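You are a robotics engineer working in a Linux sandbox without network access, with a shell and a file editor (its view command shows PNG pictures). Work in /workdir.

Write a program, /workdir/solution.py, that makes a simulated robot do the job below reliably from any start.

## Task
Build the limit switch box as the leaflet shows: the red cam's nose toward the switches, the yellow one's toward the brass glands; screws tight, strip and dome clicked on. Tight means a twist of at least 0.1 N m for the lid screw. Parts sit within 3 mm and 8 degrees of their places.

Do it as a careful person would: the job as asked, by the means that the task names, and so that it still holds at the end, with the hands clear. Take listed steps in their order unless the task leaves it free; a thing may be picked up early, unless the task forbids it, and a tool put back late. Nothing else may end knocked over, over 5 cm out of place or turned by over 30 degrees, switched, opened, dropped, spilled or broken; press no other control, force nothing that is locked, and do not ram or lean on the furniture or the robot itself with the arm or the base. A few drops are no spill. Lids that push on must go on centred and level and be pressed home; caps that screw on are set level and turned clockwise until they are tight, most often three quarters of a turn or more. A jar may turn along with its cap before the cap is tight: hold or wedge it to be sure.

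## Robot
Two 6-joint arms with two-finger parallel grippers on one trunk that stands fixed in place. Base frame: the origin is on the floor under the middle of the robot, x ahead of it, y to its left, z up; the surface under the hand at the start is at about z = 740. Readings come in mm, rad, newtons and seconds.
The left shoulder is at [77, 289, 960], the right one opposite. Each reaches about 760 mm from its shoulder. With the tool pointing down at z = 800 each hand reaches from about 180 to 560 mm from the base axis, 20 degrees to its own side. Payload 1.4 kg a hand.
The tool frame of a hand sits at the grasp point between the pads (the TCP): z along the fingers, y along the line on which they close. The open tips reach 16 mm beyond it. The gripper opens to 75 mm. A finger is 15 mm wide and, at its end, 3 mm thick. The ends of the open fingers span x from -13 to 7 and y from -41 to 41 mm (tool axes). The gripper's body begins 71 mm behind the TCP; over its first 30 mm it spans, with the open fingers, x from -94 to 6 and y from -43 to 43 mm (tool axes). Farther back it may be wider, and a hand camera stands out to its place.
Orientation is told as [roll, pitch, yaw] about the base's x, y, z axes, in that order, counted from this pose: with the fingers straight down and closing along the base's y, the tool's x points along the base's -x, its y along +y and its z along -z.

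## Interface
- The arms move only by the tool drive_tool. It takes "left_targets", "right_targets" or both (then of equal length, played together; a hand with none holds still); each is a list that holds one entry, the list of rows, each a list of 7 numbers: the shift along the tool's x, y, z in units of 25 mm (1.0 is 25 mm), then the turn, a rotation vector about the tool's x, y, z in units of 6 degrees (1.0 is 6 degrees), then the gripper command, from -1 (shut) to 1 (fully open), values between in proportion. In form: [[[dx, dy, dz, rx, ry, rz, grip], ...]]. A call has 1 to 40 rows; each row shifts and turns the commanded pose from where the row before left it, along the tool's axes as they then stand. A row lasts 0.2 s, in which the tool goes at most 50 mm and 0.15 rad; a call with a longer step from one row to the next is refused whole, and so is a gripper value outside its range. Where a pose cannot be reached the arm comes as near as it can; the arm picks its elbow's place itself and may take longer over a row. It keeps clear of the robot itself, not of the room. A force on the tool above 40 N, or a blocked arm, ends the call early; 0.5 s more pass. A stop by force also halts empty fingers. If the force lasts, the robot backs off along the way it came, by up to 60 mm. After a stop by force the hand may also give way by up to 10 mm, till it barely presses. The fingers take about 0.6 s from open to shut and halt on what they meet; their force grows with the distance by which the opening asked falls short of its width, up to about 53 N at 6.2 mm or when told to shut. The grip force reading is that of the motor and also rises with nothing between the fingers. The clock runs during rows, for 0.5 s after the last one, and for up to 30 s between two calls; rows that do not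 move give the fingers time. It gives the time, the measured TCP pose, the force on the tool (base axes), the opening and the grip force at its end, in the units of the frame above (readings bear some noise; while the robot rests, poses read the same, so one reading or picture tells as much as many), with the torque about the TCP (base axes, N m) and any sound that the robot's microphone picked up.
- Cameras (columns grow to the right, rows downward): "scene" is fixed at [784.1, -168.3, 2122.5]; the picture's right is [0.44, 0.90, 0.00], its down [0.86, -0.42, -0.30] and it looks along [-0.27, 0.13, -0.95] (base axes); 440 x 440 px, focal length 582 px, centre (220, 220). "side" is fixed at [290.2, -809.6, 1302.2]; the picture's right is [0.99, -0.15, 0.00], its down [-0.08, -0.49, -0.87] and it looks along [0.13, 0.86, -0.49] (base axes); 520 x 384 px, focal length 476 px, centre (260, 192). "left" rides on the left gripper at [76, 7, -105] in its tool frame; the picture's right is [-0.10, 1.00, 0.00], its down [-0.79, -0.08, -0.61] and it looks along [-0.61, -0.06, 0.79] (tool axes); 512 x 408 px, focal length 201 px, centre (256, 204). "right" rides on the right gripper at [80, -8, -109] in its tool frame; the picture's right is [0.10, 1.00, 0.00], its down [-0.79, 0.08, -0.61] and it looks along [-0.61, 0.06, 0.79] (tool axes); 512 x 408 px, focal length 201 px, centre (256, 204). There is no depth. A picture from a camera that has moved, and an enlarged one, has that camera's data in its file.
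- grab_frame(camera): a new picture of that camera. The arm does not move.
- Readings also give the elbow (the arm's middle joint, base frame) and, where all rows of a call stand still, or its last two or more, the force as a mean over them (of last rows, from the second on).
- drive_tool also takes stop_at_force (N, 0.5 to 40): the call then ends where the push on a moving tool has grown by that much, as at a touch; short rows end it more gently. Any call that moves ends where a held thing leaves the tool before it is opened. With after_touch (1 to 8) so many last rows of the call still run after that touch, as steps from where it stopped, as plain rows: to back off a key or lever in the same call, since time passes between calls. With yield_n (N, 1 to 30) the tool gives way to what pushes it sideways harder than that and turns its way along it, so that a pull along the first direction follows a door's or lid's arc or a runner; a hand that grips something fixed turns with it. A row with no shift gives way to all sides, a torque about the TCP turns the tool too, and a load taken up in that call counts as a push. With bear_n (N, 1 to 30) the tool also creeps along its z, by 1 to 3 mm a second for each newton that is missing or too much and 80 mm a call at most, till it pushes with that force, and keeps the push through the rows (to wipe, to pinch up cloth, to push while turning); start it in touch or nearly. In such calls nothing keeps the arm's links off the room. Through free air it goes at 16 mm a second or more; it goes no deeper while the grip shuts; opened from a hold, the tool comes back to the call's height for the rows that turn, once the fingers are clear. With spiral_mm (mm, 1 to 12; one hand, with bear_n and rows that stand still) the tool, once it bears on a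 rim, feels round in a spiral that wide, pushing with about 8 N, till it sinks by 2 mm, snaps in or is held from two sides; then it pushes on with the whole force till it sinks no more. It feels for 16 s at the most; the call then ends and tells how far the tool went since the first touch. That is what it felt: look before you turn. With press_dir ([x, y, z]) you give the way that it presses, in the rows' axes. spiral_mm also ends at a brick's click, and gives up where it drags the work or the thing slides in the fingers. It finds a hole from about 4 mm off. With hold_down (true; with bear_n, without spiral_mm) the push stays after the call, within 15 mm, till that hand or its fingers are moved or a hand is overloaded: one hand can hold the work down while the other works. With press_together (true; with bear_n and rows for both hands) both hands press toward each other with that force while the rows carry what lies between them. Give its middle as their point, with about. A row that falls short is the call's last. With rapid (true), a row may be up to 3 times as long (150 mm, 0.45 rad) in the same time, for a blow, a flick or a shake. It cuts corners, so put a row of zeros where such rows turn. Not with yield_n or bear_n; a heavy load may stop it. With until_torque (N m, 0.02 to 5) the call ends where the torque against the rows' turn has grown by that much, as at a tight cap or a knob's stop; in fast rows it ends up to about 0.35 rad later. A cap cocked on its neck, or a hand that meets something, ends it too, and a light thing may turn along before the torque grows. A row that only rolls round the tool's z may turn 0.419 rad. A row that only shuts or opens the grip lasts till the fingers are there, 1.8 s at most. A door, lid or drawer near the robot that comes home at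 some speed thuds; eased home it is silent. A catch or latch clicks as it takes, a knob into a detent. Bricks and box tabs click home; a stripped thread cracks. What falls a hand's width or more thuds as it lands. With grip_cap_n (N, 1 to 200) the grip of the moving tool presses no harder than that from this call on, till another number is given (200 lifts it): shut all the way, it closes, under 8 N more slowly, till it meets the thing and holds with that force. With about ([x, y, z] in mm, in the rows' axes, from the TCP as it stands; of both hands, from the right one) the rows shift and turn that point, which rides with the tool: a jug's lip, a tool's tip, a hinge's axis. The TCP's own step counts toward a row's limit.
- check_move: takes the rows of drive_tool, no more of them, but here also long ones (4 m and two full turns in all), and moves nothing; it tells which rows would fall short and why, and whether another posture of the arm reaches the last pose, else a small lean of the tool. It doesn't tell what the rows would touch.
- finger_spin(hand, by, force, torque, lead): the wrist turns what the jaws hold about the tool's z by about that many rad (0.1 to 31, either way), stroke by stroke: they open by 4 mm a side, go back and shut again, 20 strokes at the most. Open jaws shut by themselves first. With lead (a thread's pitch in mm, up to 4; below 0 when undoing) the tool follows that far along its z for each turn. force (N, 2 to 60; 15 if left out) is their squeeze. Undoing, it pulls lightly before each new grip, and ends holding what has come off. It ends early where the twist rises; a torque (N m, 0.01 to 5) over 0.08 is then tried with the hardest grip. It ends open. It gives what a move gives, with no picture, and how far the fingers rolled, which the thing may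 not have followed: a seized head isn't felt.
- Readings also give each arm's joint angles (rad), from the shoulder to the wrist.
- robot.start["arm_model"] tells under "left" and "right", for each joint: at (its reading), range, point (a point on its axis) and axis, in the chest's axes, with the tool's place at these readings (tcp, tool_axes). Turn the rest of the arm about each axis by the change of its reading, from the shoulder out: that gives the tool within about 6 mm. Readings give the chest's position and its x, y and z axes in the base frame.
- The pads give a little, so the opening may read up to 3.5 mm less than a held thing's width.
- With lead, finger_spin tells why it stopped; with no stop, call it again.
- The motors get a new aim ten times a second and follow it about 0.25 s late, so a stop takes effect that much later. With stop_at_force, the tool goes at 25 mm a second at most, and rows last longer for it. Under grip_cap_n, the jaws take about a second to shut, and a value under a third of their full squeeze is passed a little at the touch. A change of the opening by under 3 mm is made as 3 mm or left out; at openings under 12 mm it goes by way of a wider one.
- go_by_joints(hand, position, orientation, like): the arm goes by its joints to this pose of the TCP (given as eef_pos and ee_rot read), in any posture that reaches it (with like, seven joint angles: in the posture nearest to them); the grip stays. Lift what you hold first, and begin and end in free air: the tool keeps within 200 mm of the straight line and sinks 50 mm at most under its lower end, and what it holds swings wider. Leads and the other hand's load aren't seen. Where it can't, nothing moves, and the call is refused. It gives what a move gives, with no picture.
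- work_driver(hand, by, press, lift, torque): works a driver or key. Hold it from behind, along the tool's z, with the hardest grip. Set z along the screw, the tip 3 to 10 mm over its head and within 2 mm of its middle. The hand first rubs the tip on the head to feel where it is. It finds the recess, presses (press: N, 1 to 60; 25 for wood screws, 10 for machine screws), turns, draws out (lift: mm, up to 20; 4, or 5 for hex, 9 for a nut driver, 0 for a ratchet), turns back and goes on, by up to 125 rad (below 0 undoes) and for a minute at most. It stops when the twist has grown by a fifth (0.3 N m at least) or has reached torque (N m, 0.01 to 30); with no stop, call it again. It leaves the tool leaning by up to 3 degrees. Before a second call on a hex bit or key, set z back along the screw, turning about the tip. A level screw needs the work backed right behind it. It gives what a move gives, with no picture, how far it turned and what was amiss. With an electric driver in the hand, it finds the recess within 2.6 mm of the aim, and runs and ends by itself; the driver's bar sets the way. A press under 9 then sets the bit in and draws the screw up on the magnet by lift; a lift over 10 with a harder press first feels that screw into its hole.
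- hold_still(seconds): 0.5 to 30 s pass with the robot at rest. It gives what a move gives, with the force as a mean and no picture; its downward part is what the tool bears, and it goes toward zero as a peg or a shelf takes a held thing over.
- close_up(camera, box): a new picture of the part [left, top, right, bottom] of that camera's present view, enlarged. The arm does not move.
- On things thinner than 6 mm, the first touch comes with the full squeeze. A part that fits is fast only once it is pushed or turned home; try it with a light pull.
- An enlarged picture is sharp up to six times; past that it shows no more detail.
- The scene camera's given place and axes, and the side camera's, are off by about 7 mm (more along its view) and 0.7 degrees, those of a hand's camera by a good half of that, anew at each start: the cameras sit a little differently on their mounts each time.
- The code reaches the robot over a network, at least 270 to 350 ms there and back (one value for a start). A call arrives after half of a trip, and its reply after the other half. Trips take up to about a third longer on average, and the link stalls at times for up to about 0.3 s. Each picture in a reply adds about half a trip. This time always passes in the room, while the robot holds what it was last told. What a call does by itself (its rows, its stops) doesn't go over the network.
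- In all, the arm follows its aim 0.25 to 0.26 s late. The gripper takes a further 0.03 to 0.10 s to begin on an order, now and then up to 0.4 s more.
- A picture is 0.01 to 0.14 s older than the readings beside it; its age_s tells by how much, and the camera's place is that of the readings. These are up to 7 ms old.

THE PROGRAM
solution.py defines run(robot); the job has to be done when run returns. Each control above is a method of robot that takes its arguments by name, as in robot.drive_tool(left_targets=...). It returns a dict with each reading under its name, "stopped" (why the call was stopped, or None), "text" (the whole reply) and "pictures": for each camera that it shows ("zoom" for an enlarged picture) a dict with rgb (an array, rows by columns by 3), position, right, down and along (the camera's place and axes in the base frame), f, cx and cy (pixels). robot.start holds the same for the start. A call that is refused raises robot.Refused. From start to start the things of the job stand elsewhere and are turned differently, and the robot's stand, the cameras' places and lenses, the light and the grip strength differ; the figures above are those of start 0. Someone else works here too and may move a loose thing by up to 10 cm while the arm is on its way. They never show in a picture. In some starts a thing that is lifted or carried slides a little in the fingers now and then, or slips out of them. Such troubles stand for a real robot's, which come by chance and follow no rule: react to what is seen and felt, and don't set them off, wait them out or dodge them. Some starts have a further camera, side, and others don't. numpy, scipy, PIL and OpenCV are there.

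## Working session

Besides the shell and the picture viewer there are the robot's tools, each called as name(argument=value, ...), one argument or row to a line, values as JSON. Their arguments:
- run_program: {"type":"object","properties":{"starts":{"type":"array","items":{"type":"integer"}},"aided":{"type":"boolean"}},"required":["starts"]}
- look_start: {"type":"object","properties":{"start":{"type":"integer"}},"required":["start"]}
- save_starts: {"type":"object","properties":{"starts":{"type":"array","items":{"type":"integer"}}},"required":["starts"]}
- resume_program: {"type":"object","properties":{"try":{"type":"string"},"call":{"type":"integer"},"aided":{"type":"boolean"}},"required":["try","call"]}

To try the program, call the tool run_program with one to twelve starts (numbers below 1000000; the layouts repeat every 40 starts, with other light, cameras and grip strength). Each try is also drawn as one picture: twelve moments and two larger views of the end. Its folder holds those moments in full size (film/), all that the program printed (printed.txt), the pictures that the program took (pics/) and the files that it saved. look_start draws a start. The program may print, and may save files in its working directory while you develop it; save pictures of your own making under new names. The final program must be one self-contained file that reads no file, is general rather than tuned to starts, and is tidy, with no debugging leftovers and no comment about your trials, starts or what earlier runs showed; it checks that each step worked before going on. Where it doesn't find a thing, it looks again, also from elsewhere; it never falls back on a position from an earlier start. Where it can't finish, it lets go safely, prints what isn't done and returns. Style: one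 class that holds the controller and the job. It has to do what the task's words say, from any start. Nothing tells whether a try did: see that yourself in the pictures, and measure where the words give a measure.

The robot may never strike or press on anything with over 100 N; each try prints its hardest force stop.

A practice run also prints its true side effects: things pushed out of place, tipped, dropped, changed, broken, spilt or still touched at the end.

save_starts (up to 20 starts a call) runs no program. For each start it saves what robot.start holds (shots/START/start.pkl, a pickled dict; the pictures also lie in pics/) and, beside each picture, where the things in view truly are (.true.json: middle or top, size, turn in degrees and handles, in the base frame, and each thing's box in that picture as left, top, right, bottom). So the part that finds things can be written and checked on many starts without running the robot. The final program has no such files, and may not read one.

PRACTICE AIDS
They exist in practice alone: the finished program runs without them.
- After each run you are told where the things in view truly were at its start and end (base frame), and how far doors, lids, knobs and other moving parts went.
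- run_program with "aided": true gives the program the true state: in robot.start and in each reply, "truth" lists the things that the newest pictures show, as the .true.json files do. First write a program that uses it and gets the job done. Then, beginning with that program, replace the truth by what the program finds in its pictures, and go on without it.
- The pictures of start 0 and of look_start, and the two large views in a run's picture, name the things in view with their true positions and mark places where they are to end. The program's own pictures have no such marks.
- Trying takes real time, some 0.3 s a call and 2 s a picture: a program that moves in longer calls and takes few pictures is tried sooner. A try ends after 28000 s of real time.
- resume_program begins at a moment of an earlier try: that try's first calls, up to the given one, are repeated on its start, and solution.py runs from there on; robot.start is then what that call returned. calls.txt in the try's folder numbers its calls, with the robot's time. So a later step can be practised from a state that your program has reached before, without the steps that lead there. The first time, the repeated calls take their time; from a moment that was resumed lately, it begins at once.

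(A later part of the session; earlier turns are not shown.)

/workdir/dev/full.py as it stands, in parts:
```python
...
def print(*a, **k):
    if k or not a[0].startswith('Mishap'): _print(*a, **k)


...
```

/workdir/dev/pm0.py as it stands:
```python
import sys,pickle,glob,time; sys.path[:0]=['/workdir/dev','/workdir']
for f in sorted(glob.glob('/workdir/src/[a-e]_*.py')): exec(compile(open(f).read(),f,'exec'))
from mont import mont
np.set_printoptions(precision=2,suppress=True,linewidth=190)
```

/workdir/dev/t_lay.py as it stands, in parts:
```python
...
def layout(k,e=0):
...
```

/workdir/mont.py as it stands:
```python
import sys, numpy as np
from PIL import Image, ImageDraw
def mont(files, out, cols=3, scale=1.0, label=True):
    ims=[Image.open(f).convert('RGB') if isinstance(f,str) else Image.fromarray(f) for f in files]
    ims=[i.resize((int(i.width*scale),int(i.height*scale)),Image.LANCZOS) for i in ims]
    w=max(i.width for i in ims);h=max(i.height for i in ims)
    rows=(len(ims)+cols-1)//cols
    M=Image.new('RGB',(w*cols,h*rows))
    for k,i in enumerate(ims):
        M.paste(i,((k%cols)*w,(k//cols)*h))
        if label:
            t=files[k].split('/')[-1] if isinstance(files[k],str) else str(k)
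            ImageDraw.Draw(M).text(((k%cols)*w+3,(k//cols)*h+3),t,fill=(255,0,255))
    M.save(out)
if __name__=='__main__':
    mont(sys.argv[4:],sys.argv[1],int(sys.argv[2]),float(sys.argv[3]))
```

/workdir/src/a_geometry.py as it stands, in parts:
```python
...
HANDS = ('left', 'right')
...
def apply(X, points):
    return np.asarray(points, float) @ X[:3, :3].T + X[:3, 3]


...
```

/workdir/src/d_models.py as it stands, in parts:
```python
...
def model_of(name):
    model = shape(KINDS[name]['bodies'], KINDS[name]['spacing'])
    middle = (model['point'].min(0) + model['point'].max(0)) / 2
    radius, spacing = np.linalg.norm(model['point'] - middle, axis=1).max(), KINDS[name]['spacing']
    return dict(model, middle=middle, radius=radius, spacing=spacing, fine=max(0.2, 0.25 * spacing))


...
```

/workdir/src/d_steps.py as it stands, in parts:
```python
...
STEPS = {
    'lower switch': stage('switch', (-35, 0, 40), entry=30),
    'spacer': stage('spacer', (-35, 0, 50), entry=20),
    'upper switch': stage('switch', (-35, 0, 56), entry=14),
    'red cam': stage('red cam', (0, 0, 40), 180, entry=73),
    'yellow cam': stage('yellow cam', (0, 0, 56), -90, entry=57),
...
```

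run_program(
  starts=[157,159,160,162,163,164,165,166,167,129,130,131],
)

```text
start 157: the program ran to its end; ended at 2104 s after 967 calls; force stops 0; side effects: none; picture: runs/047_start157/film.png
truly, at the start (base frame, mm): switch box base middle [285.0, -44.0, 796.0], turned -167.0 degrees; micro switch middle [371.0, 288.0, 753.0], turned -69.0 degrees; micro switch middle [347.0, 179.0, 753.0], turned -85.0 degrees; switch spacer middle [222.0, 326.0, 743.0], turned 166.0 degrees; red cam middle [209.0, 236.0, 748.0], turned -131.0 degrees; yellow cam middle [520.0, 24.0, 748.0], turned -24.0 degrees; switch box lid middle [501.0, -335.0, 774.0], turned 163.0 degrees; beacon drum middle [355.0, -260.0, 760.0], turned 19.0 degrees; terminal strip middle [438.0, 176.0, 755.0], turned 68.0 degrees; lid screw middle [243.0, -170.0, 744.0], turned -95.0 degrees; clear dome middle [304.0, -420.0, 755.0], turned -43.0 degrees; electric cross screwdriver middle [500.0, 209.0, 899.0], turned -95.0 degrees; way bar (green end pushed in: it drives in; red: o middle [496.0, 209.0, 848.0], slid to 5.0 (shut -5.0, open 5.0); electric cross screwdriver shaft middle [501.0, 209.0, 795.0], turned to 0.0 degrees (shut 0.0, open 360.0); leaflet middle [674.0, -22.0, 873.0], turned -94.0 degrees
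truly, at the end (base frame, mm): switch box base middle [367.0, 6.0, 796.0], turned 26.0 degrees; micro switch middle [337.0, -6.0, 785.0], turned 26.0 degrees; micro switch middle [337.0, -6.0, 801.0], turned 26.0 degrees; switch spacer middle [334.0, -7.0, 793.0], turned 26.0 degrees; red cam middle [363.0, 7.0, 788.0], turned -154.0 degrees; yellow cam middle [367.0, 6.0, 804.0], turned -63.0 degrees; switch box lid middle [365.0, 9.0, 816.0], turned -154.0 degrees; beacon drum middle [366.0, 9.0, 853.0], turned -154.0 degrees; terminal strip middle [397.0, 23.0, 788.0], turned 25.0 degrees; lid screw middle [295.0, -26.0, 788.0], turned 58.0 degrees; lid screw middle [436.0, 42.0, 788.0], turned -29.0 degrees; clear dome middle [365.0, 9.0, 856.0], turned 15.0 degrees
truly, parts that move: way bar (green end pushed in: it drives in; red: o slides from -5 (shut) to 5 (open) mm: 5 at the start, 5 to 5 on the way, 5 at the end; electric cross screwdriver shaft turns from 0 (shut) to 360 (open) degrees: 0 at the start, -3895.7 to 0 on the way, -3895.7 at the end
Mishap: the upper switch is not where it was
The box is built.

start 159: the program ran to its end; ended at 2106 s after 920 calls; force stops 0; side effects: none; picture: runs/047_start159/film.png
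truly, at the start (base frame, mm): switch box base middle [577.0, 19.0, 796.0], turned 177.0 degrees; micro switch middle [521.0, 301.0, 753.0], turned -121.0 degrees; micro switch middle [502.0, 194.0, 753.0], turned -77.0 degrees; switch spacer middle [339.0, 415.0, 743.0], turned 8.0 degrees; red cam middle [421.0, 22.0, 748.0], turned -65.0 degrees; yellow cam middle [607.0, 331.0, 748.0], turned -57.0 degrees; switch box lid middle [374.0, -414.0, 773.0], turned -67.0 degrees; beacon drum middle [621.0, -233.0, 760.0], turned -104.0 degrees; terminal strip middle [369.0, 98.0, 748.0], turned 167.0 degrees; lid screw middle [520.0, -114.0, 744.0], turned 113.0 degrees; clear dome middle [428.0, -153.0, 760.0], turned -99.0 degrees; electric cross screwdriver middle [635.0, 226.0, 899.0], turned -93.0 degrees; way bar (green end pushed in: it drives in; red: o middle [630.0, 226.0, 848.0], slid to 5.0 (shut -5.0, open 5.0); electric cross screwdriver shaft middle [636.0, 226.0, 795.0], turned to 0.0 degrees (shut 0.0, open 360.0)
truly, at the end (base frame, mm): switch box base middle [373.0, 53.0, 796.0], turned 24.0 degrees; micro switch middle [343.0, 43.0, 801.0], turned 24.0 degrees; micro switch middle [343.0, 43.0, 785.0], turned 24.0 degrees; switch spacer middle [340.0, 42.0, 793.0], turned 24.0 degrees; red cam middle [369.0, 54.0, 788.0], turned -155.0 degrees; yellow cam middle [373.0, 53.0, 804.0], turned -66.0 degrees; switch box lid middle [371.0, 56.0, 816.0], turned 24.0 degrees; beacon drum middle [371.0, 56.0, 853.0], turned -156.0 degrees; terminal strip middle [404.0, 70.0, 788.0], turned 24.0 degrees; lid screw middle [443.0, 88.0, 788.0], turned 70.0 degrees; clear dome middle [371.0, 56.0, 856.0], turned -41.0 degrees
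truly, parts that move: way bar (green end pushed in: it drives in; red: o slides from -5 (shut) to 5 (open) mm: 5 at the start, 5 to 5 on the way, 5 at the end; electric cross screwdriver shaft turns from 0 (shut) to 360 (open) degrees: 0 at the start, -3864.7 to 0 on the way, -3864.7 at the end
Mishap: the lower switch is not where it was
The box is built.

start 160: the program ran to its end; ended at 2008 s after 925 calls; force stops 0; side effects: none; picture: runs/047_start160/film.png
truly, at the start (base frame, mm): switch box base middle [465.0, 75.0, 796.0], turned -60.0 degrees; micro switch middle [381.0, 270.0, 756.0], turned -91.0 degrees; micro switch middle [452.0, 240.0, 753.0], turned -91.0 degrees; switch spacer middle [305.0, 108.0, 743.0], turned -127.0 degrees; red cam middle [470.0, 456.0, 748.0], turned -20.0 degrees; yellow cam middle [269.0, 285.0, 748.0], turned 118.0 degrees; switch box lid middle [611.0, -318.0, 774.0], turned -12.0 degrees; beacon drum middle [311.0, -150.0, 752.0], turned 87.0 degrees; terminal strip middle [274.0, 26.0, 748.0], turned 62.0 degrees; lid screw middle [660.0, -191.0, 744.0], turned 12.0 degrees; lid screw middle [426.0, -67.0, 744.0], turned 70.0 degrees; clear dome middle [442.0, -130.0, 760.0], turned 103.0 degrees; electric cross screwdriver middle [556.0, 261.0, 899.0], turned -87.0 degrees; way bar (green end pushed in: it drives in; red: o middle [551.0, 261.0, 848.0], slid to 5.0 (shut -5.0, open 5.0); leaflet middle [746.0, 79.0, 873.0], turned -82.0 degrees
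truly, at the end (base frame, mm): switch box base middle [418.0, 49.0, 796.0], turned 25.0 degrees; micro switch middle [388.0, 37.0, 785.0], turned 25.0 degrees; micro switch middle [389.0, 37.0, 801.0], turned 25.0 degrees; switch spacer middle [385.0, 36.0, 793.0], turned 25.0 degrees; red cam middle [414.0, 50.0, 788.0], turned -154.0 degrees; yellow cam middle [418.0, 48.0, 804.0], turned -65.0 degrees; switch box lid middle [417.0, 51.0, 816.0], turned 26.0 degrees; beacon drum middle [417.0, 51.0, 853.0], turned -155.0 degrees; terminal strip middle [449.0, 66.0, 788.0], turned -155.0 degrees; lid screw middle [346.0, 17.0, 788.0], turned 102.0 degrees; lid screw middle [487.0, 84.0, 788.0], turned -141.0 degrees; clear dome middle [417.0, 51.0, 856.0], turned -29.0 degrees
truly, parts that move: way bar (green end pushed in: it drives in; red: o slides from -5 (shut) to 5 (open) mm: 5 at the start, 5 to 5 on the way, 5 at the end; electric cross screwdriver shaft turns from 0 (shut) to 360 (open) degrees: 0 at the start, -3941.9 to 0 on the way, -3941.9 at the end
Mishap: the first screw is not seen in the fingers
The box is built.

start 162: the program ran to its end; ended at 2013 s after 902 calls; force stops 0; side effects: none; picture: runs/047_start162/film.png
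truly, at the start (base frame, mm): switch box base middle [431.0, 76.0, 796.0], turned -80.0 degrees; micro switch middle [282.0, 413.0, 759.0], turned -88.0 degrees; micro switch middle [293.0, 305.0, 759.0], turned -73.0 degrees; switch spacer middle [365.0, 419.0, 751.0], turned 77.0 degrees; red cam middle [237.0, 199.0, 748.0], turned 53.0 degrees; yellow cam middle [405.0, 200.0, 748.0], turned 139.0 degrees; switch box lid middle [449.0, -308.0, 773.0], turned -122.0 degrees; beacon drum middle [600.0, -185.0, 752.0], turned 13.0 degrees; terminal strip middle [362.0, 352.0, 756.0], turned -95.0 degrees; lid screw middle [513.0, 149.0, 744.0], turned -154.0 degrees; lid screw middle [295.0, -105.0, 744.0], turned -66.0 degrees; clear dome middle [304.0, 39.0, 755.0], turned -61.0 degrees; electric cross screwdriver middle [482.0, 359.0, 899.0], turned -83.0 degrees; way bar (green end pushed in: it drives in; red: o middle [477.0, 359.0, 848.0], slid to 5.0 (shut -5.0, open 5.0); electric cross screwdriver shaft middle [482.0, 359.0, 795.0], turned to 0.0 degrees (shut 0.0, open 360.0); leaflet middle [696.0, 135.0, 873.0], turned -75.0 degrees
truly, at the end (base frame, mm): switch box base middle [441.0, 46.0, 796.0], turned 38.0 degrees; micro switch middle [415.0, 29.0, 785.0], turned 39.0 degrees; micro switch middle [415.0, 29.0, 801.0], turned 38.0 degrees; switch spacer middle [412.0, 27.0, 793.0], turned -142.0 degrees; red cam middle [437.0, 47.0, 788.0], turned -142.0 degrees; yellow cam middle [441.0, 46.0, 804.0], turned -52.0 degrees; switch box lid middle [440.0, 49.0, 816.0], turned -142.0 degrees; beacon drum middle [440.0, 49.0, 853.0], turned 38.0 degrees; terminal strip middle [467.0, 70.0, 788.0], turned -142.0 degrees; lid screw middle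 [378.0, 0.0, 788.0], turned 177.0 degrees; lid screw middle [501.0, 97.0, 788.0], turned -27.0 degrees; clear dome middle [440.0, 49.0, 856.0], turned -100.0 degrees; electric cross screwdriver middle [484.0, 358.0, 899.0], turned -83.0 degrees; way bar (green end pushed in: it drives in; red: o middle [479.0, 358.0, 849.0], slid to 5.0 (shut -5.0, open 5.0); electric cross screwdriver shaft middle [483.0, 359.0, 795.0], turned to -3908.4 degrees (shut 0.0, open 360.0)
truly, parts that move: way bar (green end pushed in: it drives in; red: o slides from -5 (shut) to 5 (open) mm: 5 at the start, 5 to 5 on the way, 5 at the end; electric cross screwdriver shaft turns from 0 (shut) to 360 (open) degrees: 0 at the start, -3908.5 to 0 on the way, -3908.4 at the end
The box is built.

start 163: the program ran to its end; ended at 2117 s after 972 calls; force stops 0; side effects: none; picture: runs/047_start163/film.png
truly, at the start (base frame, mm): switch box base middle [312.0, -62.0, 796.0], turned 15.0 degrees; micro switch middle [369.0, 256.0, 753.0], turned -81.0 degrees; micro switch middle [397.0, 184.0, 753.0], turned -68.0 degrees; switch spacer middle [221.0, 296.0, 743.0], turned -67.0 degrees; red cam middle [419.0, 64.0, 748.0], turned -125.0 degrees; yellow cam middle [485.0, 323.0, 748.0], turned -21.0 degrees; switch box lid middle [505.0, -345.0, 776.0], turned -34.0 degrees; beacon drum middle [446.0, -185.0, 760.0], turned 1.0 degrees; terminal strip middle [474.0, 408.0, 748.0], turned -23.0 degrees; lid screw middle [355.0, -421.0, 744.0], turned 124.0 degrees; lid screw middle [257.0, -409.0, 744.0], turned -87.0 degrees; clear dome middle [243.0, -319.0, 755.0], turned -41.0 degrees; electric cross screwdriver middle [508.0, 229.0, 899.0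], turned -90.0 degrees; way bar (green end pushed in: it drives in; red: o middle [504.0, 229.0, 848.0], slid to 5.0 (shut -5.0, open 5.0)
truly, at the end (base frame, mm): switch box base middle [371.0, -55.0, 796.0], turned 25.0 degrees; micro switch middle [341.0, -66.0, 801.0], turned 25.0 degrees; micro switch middle [340.0, -67.0, 785.0], turned 25.0 degrees; switch spacer middle [338.0, -68.0, 793.0], turned -155.0 degrees; red cam middle [367.0, -55.0, 788.0], turned -155.0 degrees; yellow cam middle [371.0, -55.0, 804.0], turned -65.0 degrees; switch box lid middle [370.0, -53.0, 816.0], turned 25.0 degrees; beacon drum middle [369.0, -53.0, 853.0], turned 25.0 degrees; terminal strip middle [401.0, -38.0, 788.0], turned -155.0 degrees; lid screw middle [440.0, -20.0, 788.0], turned -95.0 degrees; lid screw middle [299.0, -86.0, 788.0], turned 60.0 degrees; clear dome middle [370.0, -53.0, 856.0], turned 24.0 degrees
truly, parts that move: way bar (green end pushed in: it drives in; red: o slides from -5 (shut) to 5 (open) mm: 5 at the start, 5 to 5 on the way, 5 at the end; electric cross screwdriver shaft turns from 0 (shut) to 360 (open) degrees: 0 at the start, -3842.4 to 0 on the way, -3842.4 at the end
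Mishap: the second screw sits badly in the fingers
The box is built.

start 164: the program ran to its end; ended at 2024 s after 923 calls; force stops 0; side effects: none; picture: runs/047_start164/film.png
truly, at the start (base frame, mm): switch box base middle [398.0, -56.0, 796.0], turned -97.0 degrees; micro switch middle [394.0, 237.0, 753.0], turned -76.0 degrees; micro switch middle [358.0, 171.0, 753.0], turned -77.0 degrees; switch spacer middle [490.0, -44.0, 743.0], turned 177.0 degrees; red cam middle [470.0, 84.0, 748.0], turned 76.0 degrees; yellow cam middle [224.0, 205.0, 748.0], turned -94.0 degrees; switch box lid middle [466.0, -426.0, 774.0], turned -51.0 degrees; beacon drum middle [283.0, -341.0, 760.0], turned 5.0 degrees; terminal strip middle [304.0, -11.0, 748.0], turned 179.0 degrees; lid screw middle [374.0, -271.0, 752.0], turned 113.0 degrees; clear dome middle [266.0, -181.0, 759.0], turned -139.0 degrees; electric cross screwdriver middle [502.0, 198.0, 899.0], turned -93.0 degrees; way bar (green end pushed in: it drives in; red: o middle [498.0, 198.0, 848.0], slid to 5.0 (shut -5.0, open 5.0); electric cross screwdriver shaft middle [503.0, 198.0, 795.0], turned to 0.0 degrees (shut 0.0, open 360.0); leaflet middle [649.0, 59.0, 873.0], turned -95.0 degrees
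truly, at the end (base frame, mm): switch box base middle [346.0, 23.0, 796.0], turned -157.0 degrees; micro switch middle [376.0, 33.0, 801.0], turned -157.0 degrees; micro switch middle [376.0, 33.0, 785.0], turned -157.0 degrees; switch spacer middle [379.0, 34.0, 793.0], turned -156.0 degrees; red cam middle [349.0, 22.0, 788.0], turned 23.0 degrees; yellow cam middle [346.0, 23.0, 804.0], turned 113.0 degrees; switch box lid middle [347.0, 20.0, 816.0], turned 23.0 degrees; beacon drum middle [346.0, 20.0, 853.0], turned -157.0 degrees; terminal strip middle [315.0, 6.0, 788.0], turned -157.0 degrees; lid screw middle [418.0, 51.0, 788.0], turned -53.0 degrees; lid screw middle [275.0, -11.0, 788.0], turned -142.0 degrees; clear dome middle [347.0, 20.0, 856.0], turned 90.0 degrees
truly, parts that move: way bar (green end pushed in: it drives in; red: o slides from -5 (shut) to 5 (open) mm: 5 at the start, 5 to 5 on the way, 5 at the end; electric cross screwdriver shaft turns from 0 (shut) to 360 (open) degrees: 0 at the start, -3884.6 to 0 on the way, -3884.6 at the end
Mishap: the right hand slid off the lid
The box is built.

start 165: the program did not end by itself; ended at 243 s after 129 calls; force stops 0; side effects: none; picture: runs/047_start165/film.png
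truly, at the start (base frame, mm): switch box base middle [514.0, -165.0, 796.0], turned -50.0 degrees; micro switch middle [486.0, 153.0, 753.0], turned -111.0 degrees; micro switch middle [481.0, 93.0, 753.0], turned -116.0 degrees; switch spacer middle [613.0, 298.0, 743.0], turned 2.0 degrees; red cam middle [326.0, 85.0, 748.0], turned 161.0 degrees; yellow cam middle [338.0, 228.0, 748.0], turned -133.0 degrees; switch box lid middle [504.0, -409.0, 777.0], turned -108.0 degrees; beacon drum middle [374.0, -14.0, 752.0], turned -109.0 degrees; terminal strip middle [315.0, -219.0, 748.0], turned 81.0 degrees; lid screw middle [311.0, -281.0, 744.0], turned -129.0 degrees; lid screw middle [364.0, -507.0, 744.0], turned -174.0 degrees; clear dome middle [314.0, -443.0, 755.0], turned -118.0 degrees; electric cross screwdriver middle [618.0, 122.0, 899.0], turned -97.0 degrees; way bar (green end pushed in: it drives in; red: o middle [614.0, 122.0, 848.0], slid to 5.0 (shut -5.0, open 5.0); electric cross screwdriver shaft middle [619.0, 122.0, 795.0], turned to 0.0 degrees (shut 0.0, open 360.0); leaflet middle [760.0, -148.0, 873.0], turned -104.0 degrees
truly, at the end (base frame, mm): switch box base middle [514.0, -165.0, 796.0], turned -50.0 degrees; micro switch middle [486.0, 153.0, 753.0], turned -111.0 degrees; micro switch middle [481.0, 93.0, 753.0], turned -116.0 degrees; switch spacer middle [613.0, 298.0, 743.0], turned 2.0 degrees; red cam middle [326.0, 85.0, 748.0], turned 161.0 degrees; yellow cam middle [338.0, 228.0, 748.0], turned -133.0 degrees; switch box lid middle [504.0, -409.0, 777.0], turned -108.0 degrees; beacon drum middle [374.0, -14.0, 752.0], turned -109.0 degrees; terminal strip middle [315.0, -219.0, 748.0], turned 81.0 degrees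; lid screw middle [311.0, -281.0, 744.0], turned -129.0 degrees; lid screw middle [364.0, -507.0, 744.0], turned -174.0 degrees; clear dome middle [314.0, -443.0, 755.0], turned -118.0 degrees; leaflet middle [760.0, -148.0, 873.0], turned -104.0 degrees
truly, parts that move: way bar (green end pushed in: it drives in; red: o slides from -5 (shut) to 5 (open) mm: 5 at the start, 5 to 5 on the way, 5 at the end; electric cross screwdriver shaft turns from 0 (shut) to 360 (open) degrees: 0 at the start, 0 to 0 on the way, 0 at the end

start 166: the program ran to its end; ended at 1967 s after 905 calls; force stops 0; side effects: none; picture: runs/047_start166/film.png
truly, at the start (base frame, mm): switch box base middle [409.0, -113.0, 796.0], turned 91.0 degrees; micro switch middle [374.0, 236.0, 753.0], turned -55.0 degrees; micro switch middle [414.0, 174.0, 753.0], turned -71.0 degrees; switch spacer middle [548.0, 69.0, 743.0], turned -30.0 degrees; red cam middle [384.0, 89.0, 753.0], turned 65.0 degrees; yellow cam middle [236.0, 154.0, 748.0], turned 120.0 degrees; switch box lid middle [561.0, -371.0, 775.0], turned -42.0 degrees; beacon drum middle [255.0, -397.0, 752.0], turned -3.0 degrees; terminal strip middle [531.0, -2.0, 748.0], turned -135.0 degrees; lid screw middle [267.0, 13.0, 744.0], turned 122.0 degrees; lid screw middle [262.0, -325.0, 744.0], turned -96.0 degrees; clear dome middle [517.0, -229.0, 763.0], turned 129.0 degrees; electric cross screwdriver middle [515.0, 205.0, 899.0], turned -87.0 degrees; way bar (green end pushed in: it drives in; red: o middle [511.0, 205.0, 848.0], slid to 5.0 (shut -5.0, open 5.0); electric cross screwdriver shaft middle [516.0, 205.0, 795.0], turned to 0.0 degrees (shut 0.0, open 360.0)
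truly, at the end (base frame, mm): switch box base middle [387.0, -17.0, 796.0], turned 26.0 degrees; micro switch middle [357.0, -29.0, 801.0], turned 26.0 degrees; micro switch middle [358.0, -29.0, 785.0], turned 26.0 degrees; switch spacer middle [355.0, -30.0, 793.0], turned 26.0 degrees; red cam middle [383.0, -16.0, 788.0], turned -154.0 degrees; yellow cam middle [388.0, -17.0, 804.0], turned -64.0 degrees; switch box lid middle [386.0, -14.0, 816.0], turned 26.0 degrees; beacon drum middle [386.0, -15.0, 853.0], turned 26.0 degrees; terminal strip middle [418.0, 0.0, 788.0], turned -154.0 degrees; lid screw middle [316.0, -49.0, 788.0], turned -31.0 degrees; lid screw middle [457.0, 19.0, 788.0], turned 83.0 degrees; clear dome middle [386.0, -14.0, 856.0], turned -34.0 degrees
truly, parts that move: way bar (green end pushed in: it drives in; red: o slides from -5 (shut) to 5 (open) mm: 5 at the start, 5 to 5 on the way, 5 at the end; electric cross screwdriver shaft turns from 0 (shut) to 360 (open) degrees: 0 at the start, -3844.6 to 0 on the way, -3844.5 at the end
The box is built.

start 167: the program ran to its end; ended at 1953 s after 912 calls; force stops 0; side effects: none; picture: runs/047_start167/film.png
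truly, at the start (base frame, mm): switch box base middle [474.0, 44.0, 796.0], turned -20.0 degrees; micro switch middle [458.0, 238.0, 753.0], turned -77.0 degrees; micro switch middle [469.0, 164.0, 753.0], turned -96.0 degrees; switch spacer middle [448.0, 284.0, 751.0], turned 180.0 degrees; red cam middle [540.0, 385.0, 748.0], turned -159.0 degrees; yellow cam middle [338.0, 244.0, 748.0], turned 111.0 degrees; switch box lid middle [528.0, -357.0, 777.0], turned -94.0 degrees; beacon drum middle [443.0, -164.0, 756.0], turned 49.0 degrees; terminal strip middle [427.0, -75.0, 748.0], turned -59.0 degrees; lid screw middle [691.0, -312.0, 744.0], turned 52.0 degrees; lid screw middle [452.0, -430.0, 744.0], turned -77.0 degrees; clear dome middle [369.0, -338.0, 755.0], turned -14.0 degrees; electric cross screwdriver middle [620.0, 220.0, 899.0], turned -89.0 degrees; way bar (green end pushed in: it drives in; red: o middle [615.0, 219.0, 848.0], slid to 5.0 (shut -5.0, open 5.0)
truly, at the end (base frame, mm): switch box base middle [379.0, 30.0, 796.0], turned 26.0 degrees; micro switch middle [349.0, 19.0, 801.0], turned 25.0 degrees; micro switch middle [349.0, 19.0, 785.0], turned 25.0 degrees; switch spacer middle [346.0, 17.0, 793.0], turned -155.0 degrees; red cam middle [375.0, 31.0, 788.0], turned -155.0 degrees; yellow cam middle [379.0, 30.0, 804.0], turned -65.0 degrees; switch box lid middle [377.0, 33.0, 816.0], turned 26.0 degrees; beacon drum middle [377.0, 32.0, 853.0], turned 26.0 degrees; terminal strip middle [409.0, 48.0, 788.0], turned -155.0 degrees; lid screw middle [307.0, -1.0, 788.0], turned 60.0 degrees; lid screw middle [448.0, 66.0, 788.0], turned -41.0 degrees; clear dome middle [377.0, 33.0, 856.0], turned 19.0 degrees
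truly, parts that move: way bar (green end pushed in: it drives in; red: o slides from -5 (shut) to 5 (open) mm: 5 at the start, 5 to 5 on the way, 5 at the end; electric cross screwdriver shaft turns from 0 (shut) to 360 (open) degrees: 0 at the start, -3852.6 to 0 on the way, -3852.6 at the end
The box is built.

start 129: the program ran to its end; ended at 1752 s after 779 calls; force stops 0; side effects: none; picture: runs/047_start129/film.png
truly, at the start (base frame, mm): switch box base middle [575.0, 198.0, 796.0], turned -177.0 degrees; micro switch middle [516.0, 319.0, 753.0], turned -103.0 degrees; micro switch middle [453.0, 354.0, 759.0], turned -104.0 degrees; switch spacer middle [409.0, 55.0, 743.0], turned 107.0 degrees; red cam middle [537.0, 394.0, 756.0], turned 92.0 degrees; yellow cam middle [341.0, 499.0, 748.0], turned -161.0 degrees; switch box lid middle [471.0, -265.0, 774.0], turned -178.0 degrees; beacon drum middle [351.0, 89.0, 752.0], turned 6.0 degrees; terminal strip middle [439.0, 515.0, 748.0], turned -153.0 degrees; lid screw middle [707.0, -270.0, 744.0], turned 83.0 degrees; clear dome middle [544.0, 17.0, 755.0], turned 124.0 degrees; electric cross screwdriver middle [640.0, 351.0, 899.0], turned -86.0 degrees; way bar (green end pushed in: it drives in; red: o middle [635.0, 350.0, 848.0], slid to 5.0 (shut -5.0, open 5.0)
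truly, at the end (base frame, mm): switch box base middle [393.0, -13.0, 796.0], turned -153.0 degrees; micro switch middle [422.0, 0.0, 801.0], turned -153.0 degrees; micro switch middle [423.0, -1.0, 785.0], turned -153.0 degrees; switch spacer middle [425.0, 1.0, 793.0], turned -153.0 degrees; red cam middle [397.0, -13.0, 788.0], turned 28.0 degrees; yellow cam middle [393.0, -12.0, 804.0], turned 117.0 degrees; switch box lid middle [394.0, -15.0, 816.0], turned -153.0 degrees; beacon drum middle [351.0, 89.0, 752.0], turned 6.0 degrees; terminal strip middle [363.0, -31.0, 788.0], turned -153.0 degrees; lid screw middle [324.0, -50.0, 793.0], turned 12.0 degrees; lid screw middle [741.0, -111.0, 744.0], turned -137.0 degrees; clear dome middle [544.0, 17.0, 755.0], turned 124.0 degrees
truly, parts that move: way bar (green end pushed in: it drives in; red: o slides from -5 (shut) to 5 (open) mm: 5 at the start, 5 to 5 on the way, 5 at the end; electric cross screwdriver shaft turns from 0 (shut) to 360 (open) degrees: 0 at the start, 0 to 0 on the way, 0 at the end
Mishap: no grip reaches the second screw
Mishap: no grip reaches the second screw
Mishap: no grip reaches the second screw
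Mishap: no grip reaches the second screw
Mishap: no grip reaches the second screw
Mishap: no grip reaches the second screw
Mishap: no grip reaches the second screw
Stopped, as it went wrong 7 times. Not done: fit the second screw; tighten the first screw; tighten the second screw; put the driver back; fit the drum; fit the dome

start 130: the program ran to its end; ended at 2398 s after 1043 calls; force stops 0; side effects: none; picture: runs/047_start130/film.png
truly, at the start (base frame, mm): switch box base middle [538.0, -154.0, 796.0], turned -86.0 degrees; micro switch middle [494.0, 92.0, 753.0], turned -121.0 degrees; micro switch middle [433.0, 99.0, 759.0], turned -94.0 degrees; switch spacer middle [415.0, -218.0, 743.0], turned -168.0 degrees; red cam middle [454.0, -23.0, 748.0], turned -128.0 degrees; yellow cam middle [600.0, -26.0, 748.0], turned -127.0 degrees; switch box lid middle [553.0, -375.0, 777.0], turned -94.0 degrees; beacon drum middle [340.0, -166.0, 752.0], turned 174.0 degrees; terminal strip middle [331.0, 144.0, 748.0], turned 83.0 degrees; lid screw middle [345.0, -223.0, 744.0], turned -137.0 degrees; lid screw middle [406.0, -15.0, 744.0], turned 102.0 degrees; clear dome middle [436.0, -534.0, 755.0], turned 115.0 degrees; electric cross screwdriver middle [634.0, 120.0, 899.0], turned -94.0 degrees; way bar (green end pushed in: it drives in; red: o middle [629.0, 120.0, 848.0], slid to 5.0 (shut -5.0, open 5.0)
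truly, at the end (base frame, mm): switch box base middle [344.0, -32.0, 796.0], turned -155.0 degrees; micro switch middle [374.0, -20.0, 801.0], turned -156.0 degrees; micro switch middle [374.0, -21.0, 785.0], turned -156.0 degrees; switch spacer middle [377.0, -19.0, 793.0], turned -156.0 degrees; red cam middle [348.0, -33.0, 788.0], turned 27.0 degrees; yellow cam middle [344.0, -31.0, 804.0], turned 113.0 degrees; switch box lid middle [345.0, -34.0, 816.0], turned 25.0 degrees; beacon drum middle [345.0, -34.0, 853.0], turned -155.0 degrees; terminal strip middle [314.0, -49.0, 788.0], turned -155.0 degrees; lid screw middle [275.0, -67.0, 788.0], turned -114.0 degrees; lid screw middle [416.0, -1.0, 788.0], turned 4.0 degrees; clear dome middle [345.0, -34.0, 856.0], turned -155.0 degrees
truly, parts that move: way bar (green end pushed in: it drives in; red: o slides from -5 (shut) to 5 (open) mm: 5 at the start, 5 to 5 on the way, 5 at the end; electric cross screwdriver shaft turns from 0 (shut) to 360 (open) degrees: 0 at the start, -3875.9 to 0 on the way, -3875.9 at the end
Mishap: the first screw is not seen in the fingers
The box is built.

start 131: the program ran to its end; ended at 2091 s after 952 calls; force stops 0; side effects: none; picture: runs/047_start131/film.png
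truly, at the start (base frame, mm): switch box base middle [357.0, 132.0, 796.0], turned 4.0 degrees; micro switch middle [444.0, 360.0, 753.0], turned -115.0 degrees; micro switch middle [444.0, 285.0, 753.0], turned -111.0 degrees; switch spacer middle [481.0, 82.0, 743.0], turned -112.0 degrees; red cam middle [654.0, 378.0, 748.0], turned 46.0 degrees; yellow cam middle [461.0, 234.0, 756.0], turned 150.0 degrees; switch box lid middle [506.0, -290.0, 777.0], turned -100.0 degrees; beacon drum middle [256.0, -138.0, 752.0], turned -49.0 degrees; terminal strip middle [602.0, 73.0, 748.0], turned -49.0 degrees; lid screw middle [511.0, 39.0, 744.0], turned 61.0 degrees; clear dome middle [287.0, 23.0, 755.0], turned 80.0 degrees; electric cross screwdriver middle [595.0, 279.0, 899.0], turned -96.0 degrees; way bar (green end pushed in: it drives in; red: o middle [590.0, 280.0, 848.0], slid to 5.0 (shut -5.0, open 5.0); electric cross screwdriver shaft middle [595.0, 279.0, 795.0], turned to 0.0 degrees (shut 0.0, open 360.0)
truly, at the end (base frame, mm): switch box base middle [358.0, 133.0, 796.0], turned 5.0 degrees; micro switch middle [325.0, 133.0, 785.0], turned 5.0 degrees; micro switch middle [326.0, 133.0, 801.0], turned 4.0 degrees; switch spacer middle [323.0, 133.0, 793.0], turned -176.0 degrees; red cam middle [354.0, 135.0, 788.0], turned -176.0 degrees; yellow cam middle [358.0, 133.0, 804.0], turned -85.0 degrees; switch box lid middle [357.0, 136.0, 816.0], turned 5.0 degrees; beacon drum middle [357.0, 136.0, 853.0], turned 4.0 degrees; terminal strip middle [392.0, 139.0, 788.0], turned -175.0 degrees; lid screw middle [280.0, 129.0, 788.0], turned 157.0 degrees; lid screw middle [435.0, 142.0, 788.0], turned -60.0 degrees; clear dome middle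 [357.0, 136.0, 856.0], turned 180.0 degrees
truly, parts that move: way bar (green end pushed in: it drives in; red: o slides from -5 (shut) to 5 (open) mm: 5 at the start, 5 to 5 on the way, 5 at the end; electric cross screwdriver shaft turns from 0 (shut) to 360 (open) degrees: 0 at the start, -3884 to 0 on the way, -3884 at the end
Mishap: the first screw is not seen in the fingers
Mishap: the drum is not where it was
The box is built.
```

View /workdir/runs/047_start129/film.png

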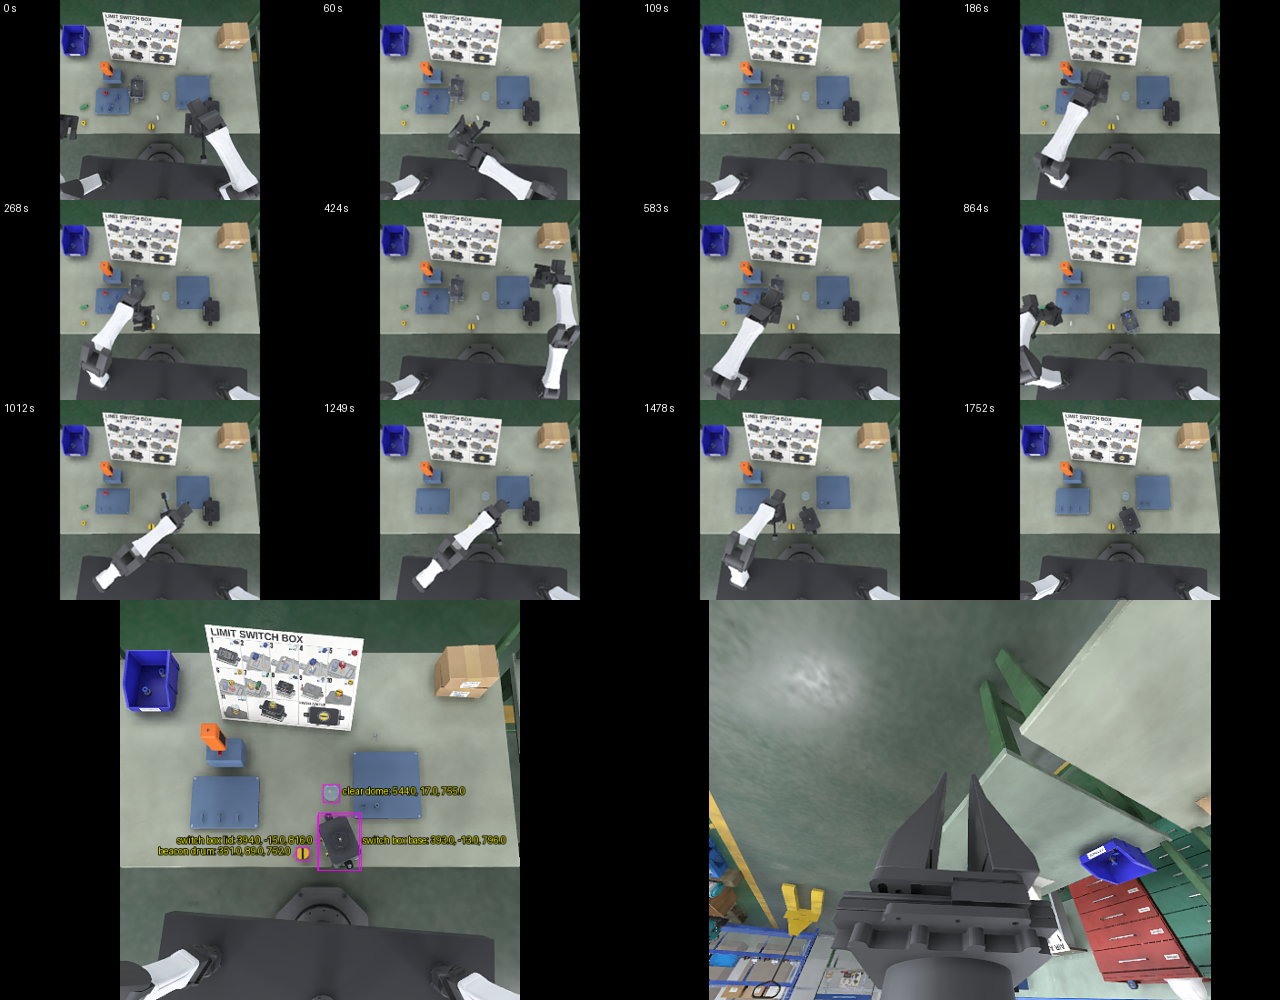

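```bash
cd /workdir/dev; cat pm.py | sed -n 1,200p | grep -n "^def \|^from\|^import\|^exec"; cat t_lay.py | head -60; sed -n 60,100p t_dry.py; ls ../runs/042_start89/*.pkl; cat fake.py | head -50
```

```text
2:from pm0 import *
3:import pickle
4:from mont import mont
5:def camof(p): return pose(np.array([p['right'],p['down'],p['along']]).T,p['position'])
6:def ortho(X):
8:def draw(model,X,v,s=2,crop=None):
15:def refine(build,P,free,spacing,items,widths=(1.5,1,.7,.5,.35,.25,.2,.15),prior=1.0,verbose=True):
42:def section(items,curve,ur,vr,ts,M=None,s=12,name=''):
66:def loaditems():
72:def loadview(run,n):
75:def allviews(run,tag=None):
80:def state(run,label): return pickle.load(open(f'/workdir/runs/{run}/state_{label}.pkl','rb'))[0]
81:def at_view(run,n):
91:def nearest(a,h,q,opening=20,n=3):
from pm import *
from fake import Assembler, Fake
import fake, json
NAMES = {'switch box base': 'base', 'micro switch': 'switch', 'switch spacer': 'spacer', 'terminal strip': 'strip', 'switch box lid': 'lid',
         'lid screw': 'screw', 'beacon drum': 'drum', 'clear dome': 'dome', 'electric cross screwdriver': 'driver', 'red cam': 'red cam',
         'yellow cam': 'yellow cam', 'leaflet': 'leaflet'}
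ST=[pickle.load(open(f,'rb'))[0] for f in sorted(glob.glob('/workdir/runs/035*/state_find_the_things.pkl'))]
def layout(k,e=0):
    seen={}
    for f in sorted(glob.glob(f'/workdir/shots/{k}/pics/*.true.json')):
        for t in json.load(open(f))['things']:
            if t['name'] in NAMES: seen[(t['name'],str(t['centre']))]=t
    T={}
    for t in seen.values(): T.setdefault(NAMES[t['name']],[]).append(t)
    a=Assembler(Fake(k)); S=ST[(k+e)%len(ST)]; a.unseen=LOW_THINGS; a.mount=S['mount']
    for h in HANDS: a.arms[h]['errors']=S['arms'][h]['errors']
    th=a.things
    b=T['base'][0]; th['base']=dict(kind='base',X=pose(rot_z(b['yaw']),[*b['centre'][:2],740]))
    if 'driver' in T:
        d=T['driver'][0]; y=(d['yaw']+90+90)%180-90; X=pose(rot_z(y),[*d['centre'][:2],740])
        th['stand']=dict(kind='stand',X=X); th['driver']=dict(kind='driver',X=X@IN_STAND)
        th['rib plate']=dict(kind='rib plate',X=X@pose(at=(-150,0,0))); th['tube plate']=dict(kind='tube plate',X=X@pose(at=(-97,-511,0)))
    a.edge=th['stand']['X']@pose(at=(-350,0,0)) if 'driver' in T else pose(at=(200,0,740))
    if 'leaflet' in T:
        t=T['leaflet'][0]; R=rot_z(t['yaw']+90); th['leaflet']=dict(kind='leaflet',X=pose(R,np.r_[t['centre'][:2],740]-100*R[:,0]))
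    else:
        P=a.robot.start['pictures']; V=[make_view(P[c],camera_pose(P[c])) for c in ('scene','side')]
        for v in V: v['tint'][:2]=table_tint(v)
        s,X=sweep('leaflet',V,lambda p:a.taken(p)|(p[:,0]<520))
        th['leaflet']=dict(kind='leaflet',X=X,s=s)
    rng=np.random.default_rng(k)
    for n,s in STEPS.items():
        K=s['kind']
        if not T.get(K): th[n]=dict(kind=K,X=resting(K,KINDS[K]['rests'][0],np.array([300,-520+40*(n<'g'),740]))); continue
        t=T[K].pop(0); R=rot_z(t['yaw']+(K=='screw')*127*(1-2*(e%2)))@KINDS[K]['rests'][int(t['tilt']>85 and (K!='screw' or t['tilt']>170))]
        X=resting(K,R,np.array(t['centre'])); X[2,3]+=max(0,t['centre'][2]-apply(X,model_of(K)['middle'])[2]); th[n]=dict(kind=K,X=X)
    return a
def site(a):
    for _ in range(3):
        p=a.plan_site()
        if not p: break
        for n in p['in_way']: a.things[n]['X']=a.plan(n,p['put'])['put']
        if not p['in_way']: a.move_box(p['put'])
    X=a.things['base']['X']; return f" [{X[0,3]:.0f},{X[1,3]:.0f},{heading(X):.0f}]"
def step(a,n):
    out=''; bad=False
    for k in range(4):
        try: p=a.plan(n)
        except RuntimeError as e: out+=f" NONE@{a.things[n]['X'][:2,3].round()}"; bad=True; break
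        if 'seat' in p: out+=f" {p['hand'][0]}{p['cost']:.0f}"; break
        out+=f" {p['hand'][0]}-put({p['cost']:.0f}{'ASK' if p['askew'] else ''})"; Y=p['put']; K=KINDS[STEPS[n]['kind']]
        R=min((swing(Y[:3,:3]@tw[:3,:3]@r[2],UP) for r in K['rests'] for tw in K['twins']),key=lambda R:np.linalg.norm(rotvec(R)))
        a.things[n]['X']=pose(R@Y[:3,:3],Y[:3,3])
    a.things[n].update(X=a.things['base']['X']@STEPS[n]['seat'],seat=STEPS[n]['seat'])
    return f' |{n}:'+out if bad or k>1 or p['cost']>8 else ' |'+out.replace(' ','').replace('-put','')
if __name__=='__main__':
  for k in map(int,sys.argv[1:]):
    t0=time.time(); a=layout(k%40,k//40); out=site(a)
    for n in STEPS:
        if n=='lid': out+=site(a)
        novelty = np.min([np.linalg.norm((q - earlier) * [2, 2, 2, 1, 1, 0.6], axis=1) for earlier in s.stations[hand]], 0)
        return 4 * np.maximum(along[:, 2] + 0.7, 0) - np.minimum(novelty, 2)
    ok=s.vantage([hand],apply(s.things['base']['X'],50*UP),span,wish,['base'])
    if ok: s.stations[hand].append(s.joints(hand))
    return bool(ok)
A.sight_base=sight_base
def locate_base(s):
    s.unseen=ANYTHING
    for h in HANDS: s.park(h)
    s.learn_arms(380,4)
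def locate_tall(s): s.scan([(660, y, 860) for y in (330, 80, -200)], 430, 300, -0.6); s.unseen=LOW_THINGS; s.learn_arms(260,3)
def locate_parts(s):
    c=s.scan_table(); s.out.append(f'cells{len(c)}')
    for n in STEPS:
        if not s.inspect(n): s.out.append('NOINSPECT '+n)
A.locate_base,A.locate_tall_things,A.locate_parts=locate_base,locate_tall,locate_parts
def note(s,*a):
    if a[0]=='MISHAP': s.out.append(f'!{a[1]}@{s.last}')
    if a[0]=='SITE' and np.isfinite(a[2]): s.out.append(f"[{a[1]:.1f}>{a[2]:.1f} {a[5][0]:.0f},{a[5][1]:.0f} {','.join(a[7])}]")
    if os.environ.get('V'): print(*a)
    if a[0]=='DONE': s.last=a[1][-10:]
A.note=note
fake.print=lambda *a:None if a[0].startswith('Mishap') else cur.out.append(' '.join(a)[:70])
if __name__=='__main__':
  for k in map(int,sys.argv[1:]):
    t0=time.time(); cur=a=layout(k%40,k//40); a.robot.a=a; a.out=[]; a.nv=[0,0]; a.last=''
    if 'driver' not in a.things: print(k,'no driver in view'); continue
    a.build()
    print(k,*a.out,'vant',a.nv,'calls',a.robot.calls,f'{a.robot.rows*0.2+a.robot.calls*0.9:.0f}s cpu {time.time()-t0:.0f}s',flush=True)
../runs/042_start89/state_find_the_base.pkl
../runs/042_start89/state_find_the_driver.pkl
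../runs/042_start89/state_find_the_parts.pkl
../runs/042_start89/state_first_screw.pkl
../runs/042_start89/state_lid.pkl
../runs/042_start89/state_lower_switch.pkl
../runs/042_start89/state_red_cam.pkl
../runs/042_start89/state_set_the_base_within_reach.pkl
../runs/042_start89/state_set_the_base_within_reach_of_the_driver.pkl
../runs/042_start89/state_spacer.pkl
../runs/042_start89/state_strip.pkl
../runs/042_start89/state_upper_switch.pkl
../runs/042_start89/state_yellow_cam.pkl
# offline stand-in for the robot: moves only
from pm0 import *
for f in sorted(glob.glob('/workdir/src/[f-y]_*.py'))[:1]: pass
exec(compile(''.join(open(f).read() for f in sorted(glob.glob('/workdir/src/[f-y]_*.py'))),'cls','exec'))
from scipy.spatial.transform import Rotation as Rot
class Fake:
    Refused=ValueError
    def __init__(s,k):
        s.start=pickle.load(open(f'/workdir/shots/{k}/start.pkl','rb')); s.now=dict(s.start); s.rows=0; s.calls=0
    def drive_tool(s,**k):
        s.now=dict(s.now); s.calls+=1
        for h in HANDS:
            if h+'_targets' in k:
                X=pose(Rot.from_euler('xyz',s.now[h+'_ee_rot']).as_matrix()@DOWN,s.now[h+'_eef_pos'])
                for r in k[h+'_targets'][0]:
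                    assert np.linalg.norm(r[:3])<=2 and np.linalg.norm(r[3:6])*6<=8.59 or (np.linalg.norm(r[:5])<1e-6 and abs(r[5])<4),r
                    X=X@pose(rot(np.radians(r[3:6])*6),np.array(r[:3])*25); s.rows+=1
                s.now[h+'_eef_pos']=X[:3,3]; s.now[h+'_ee_rot']=Rot.from_matrix(X[:3,:3]@DOWN).as_euler('xyz'); s.now[h+'_grip_width']=(r[6]+1)*37.5
        return s.now
Assembler.note=lambda s,*a: None
```

```bash
cd /workdir/dev; sed -n 72,110p pm.py; export OMP_NUM_THREADS=1 OPENBLAS_NUM_THREADS=1; cat > t_reach.py <<'E'
from t_lay import *
# radial distances of all parts, all layouts
rows=[]
for k in range(40):
    try: a=layout(k)
    except Exception as e: print(k,'n/a'); continue
    for n in STEPS:
        p=apply(a.things[n]['X'],model_of(STEPS[n]['kind'])['middle'])
        rows.append((min(np.linalg.norm((p-a.arms[h]['root'])[:2]) for h in HANDS),k,n,p.round()))
for r in sorted(rows,key=lambda r:-r[0])[:14]: print(r)
print({k:(np.round(v,2) if not isinstance(v,dict) else v) for k,v in a.arms['right'].items()})
E
python3 t_reach.py; grep -n "MISHAP" ../runs/042_start89/log.txt | tail -8 | cut -c1-160
```

```text
def loadview(run,n):
    k=pickle.load(open(f'/workdir/runs/{run}/views/{n:04d}.pkl','rb')); rgb=cv2.imdecode(k.pop('jpg'),1)
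    return dict(k,rgb=rgb,image=np.log(rgb.astype(np.float32)+12),blurred={})
def allviews(run,tag=None):
    out=[]
    for f in sorted(glob.glob(f'/workdir/runs/{run}/views/*.pkl')):
        if tag is None or pickle.load(open(f,'rb'))['tag']==tag: out.append(loadview(run,int(f[-8:-4])))
    return out
def state(run,label): return pickle.load(open(f'/workdir/runs/{run}/state_{label}.pkl','rb'))[0]
def at_view(run,n):
    """An Assembler in the state in which it took view n."""
    from fake import Assembler, Fake, Rot
    v=loadview(run,n); f=Fake(int(run.split('start')[1])%40); a=Assembler(f); a.__dict__.update(v['state'])
    for h in HANDS:
        X=v['read'] if h==v['hand'] else forward(a.arms[h],a.aim[h])[0]
        f.now[h+'_eef_pos']=X[:3,3]; f.now[h+'_ee_rot']=Rot.from_matrix(X[:3,:3]@DOWN).as_euler('xyz'); f.now[h+'_grip_width']=a.load['width'] if a.held(h) else a.opening[h]
    f.now.update(text='',stopped=None); a.now=f.now
    return a,v
np.set_printoptions(precision=2,suppress=True,linewidth=180)
def nearest(a,h,q,opening=20,n=3):
    own=hand_balls(opening); b=a.arm_balls(h,q,own)[0]; out=[]
    for name,X,bl in [('trunk',np.eye(4),TRUNK)]+[(k,t['X'],KINDS[t['kind']]['blocks']) for k,t in a.things.items()]:
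        d=distance(bl,apply(inverse(X),b[:,:3]))-b[:,3]; out.append((round(float(d.min()),1),name,int(d.argmin()-len(own)+len(GRIPPER))))
    return sorted(out)[:n]
(np.float64(628.2396039728791), 8, 'strip', array([674., 167., 748.]))
(np.float64(617.6034326329477), 8, 'yellow cam', array([613.,  25., 748.]))
(np.float64(612.4675093423324), 31, 'red cam', array([659., 172., 748.]))
(np.float64(610.4804747082416), 27, 'drum', array([628., -76., 752.]))
(np.float64(609.9367344241532), 0, 'first screw', array([ 660., -191.,  745.]))
(np.float64(605.448602277683), 10, 'yellow cam', array([600., -26., 748.]))
(np.float64(601.2944453427123), 34, 'strip', array([641., 145., 748.]))
(np.float64(599.1123517337962), 11, 'red cam', array([654., 378., 748.]))
(np.float64(598.7271582281866), 38, 'yellow cam', array([609., -61., 748.]))
(np.float64(587.5777480470138), 11, 'strip', array([602.,  73., 748.]))
(np.float64(587.5045616844179), 18, 'second screw', array([606.,  83., 745.]))
(np.float64(586.0561833135114), 21, 'red cam', array([621., 131., 748.]))
(np.float64(578.7213923815154), 21, 'first screw', array([580., -46., 745.]))
(np.float64(574.044257875645), 27, 'lid', array([ 631., -240.,  777.]))
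{'errors': array([[ 0.5 ,  0.07, -0.38,  0.38,  0.7 , -3.01],
       [-0.  ,  0.07,  0.02,  0.71,  0.02,  0.32]]), 'sign': array([ 1.,  1.,  1.,  1., -1., -1.]), 'zero': array([0.  , 0.  , 0.  , 0.  , 1.57, 0.  ]), 'limits': array([[-2.58,  3.02],
       [-1.54,  2.06],
       [ 0.03,  3.05],
       [-1.54,  1.54],
       [-1.54,  1.54],
       [-2.06,  2.06]]), 'root': array([  59.9, -300. ,  960. ]), 'offset': np.float64(20.01), 'upper': np.float64(264.04), 'fore': np.float64(252.15), 'bend': np.float64(0.24), 'drop': np.float64(73.99), 'wrist': array([ -44.06,    0.04, -166.32])}
586:[1285 2836s cpu181] MISHAP the first screw sits badly in the fingers
634:[1402 3081s cpu191] MISHAP the first screw sits badly in the fingers
666:[1588 3474s cpu213] MISHAP no grip reaches the second screw
669:[1596 3498s cpu217] MISHAP no grip reaches the second screw
672:[1604 3522s cpu221] MISHAP no grip reaches the second screw
675:[1612 3543s cpu225] MISHAP no grip reaches the second screw
678:[1620 3565s cpu229] MISHAP no grip reaches the second screw
681:[1628 3590s cpu232] MISHAP no grip reaches the second screw
```

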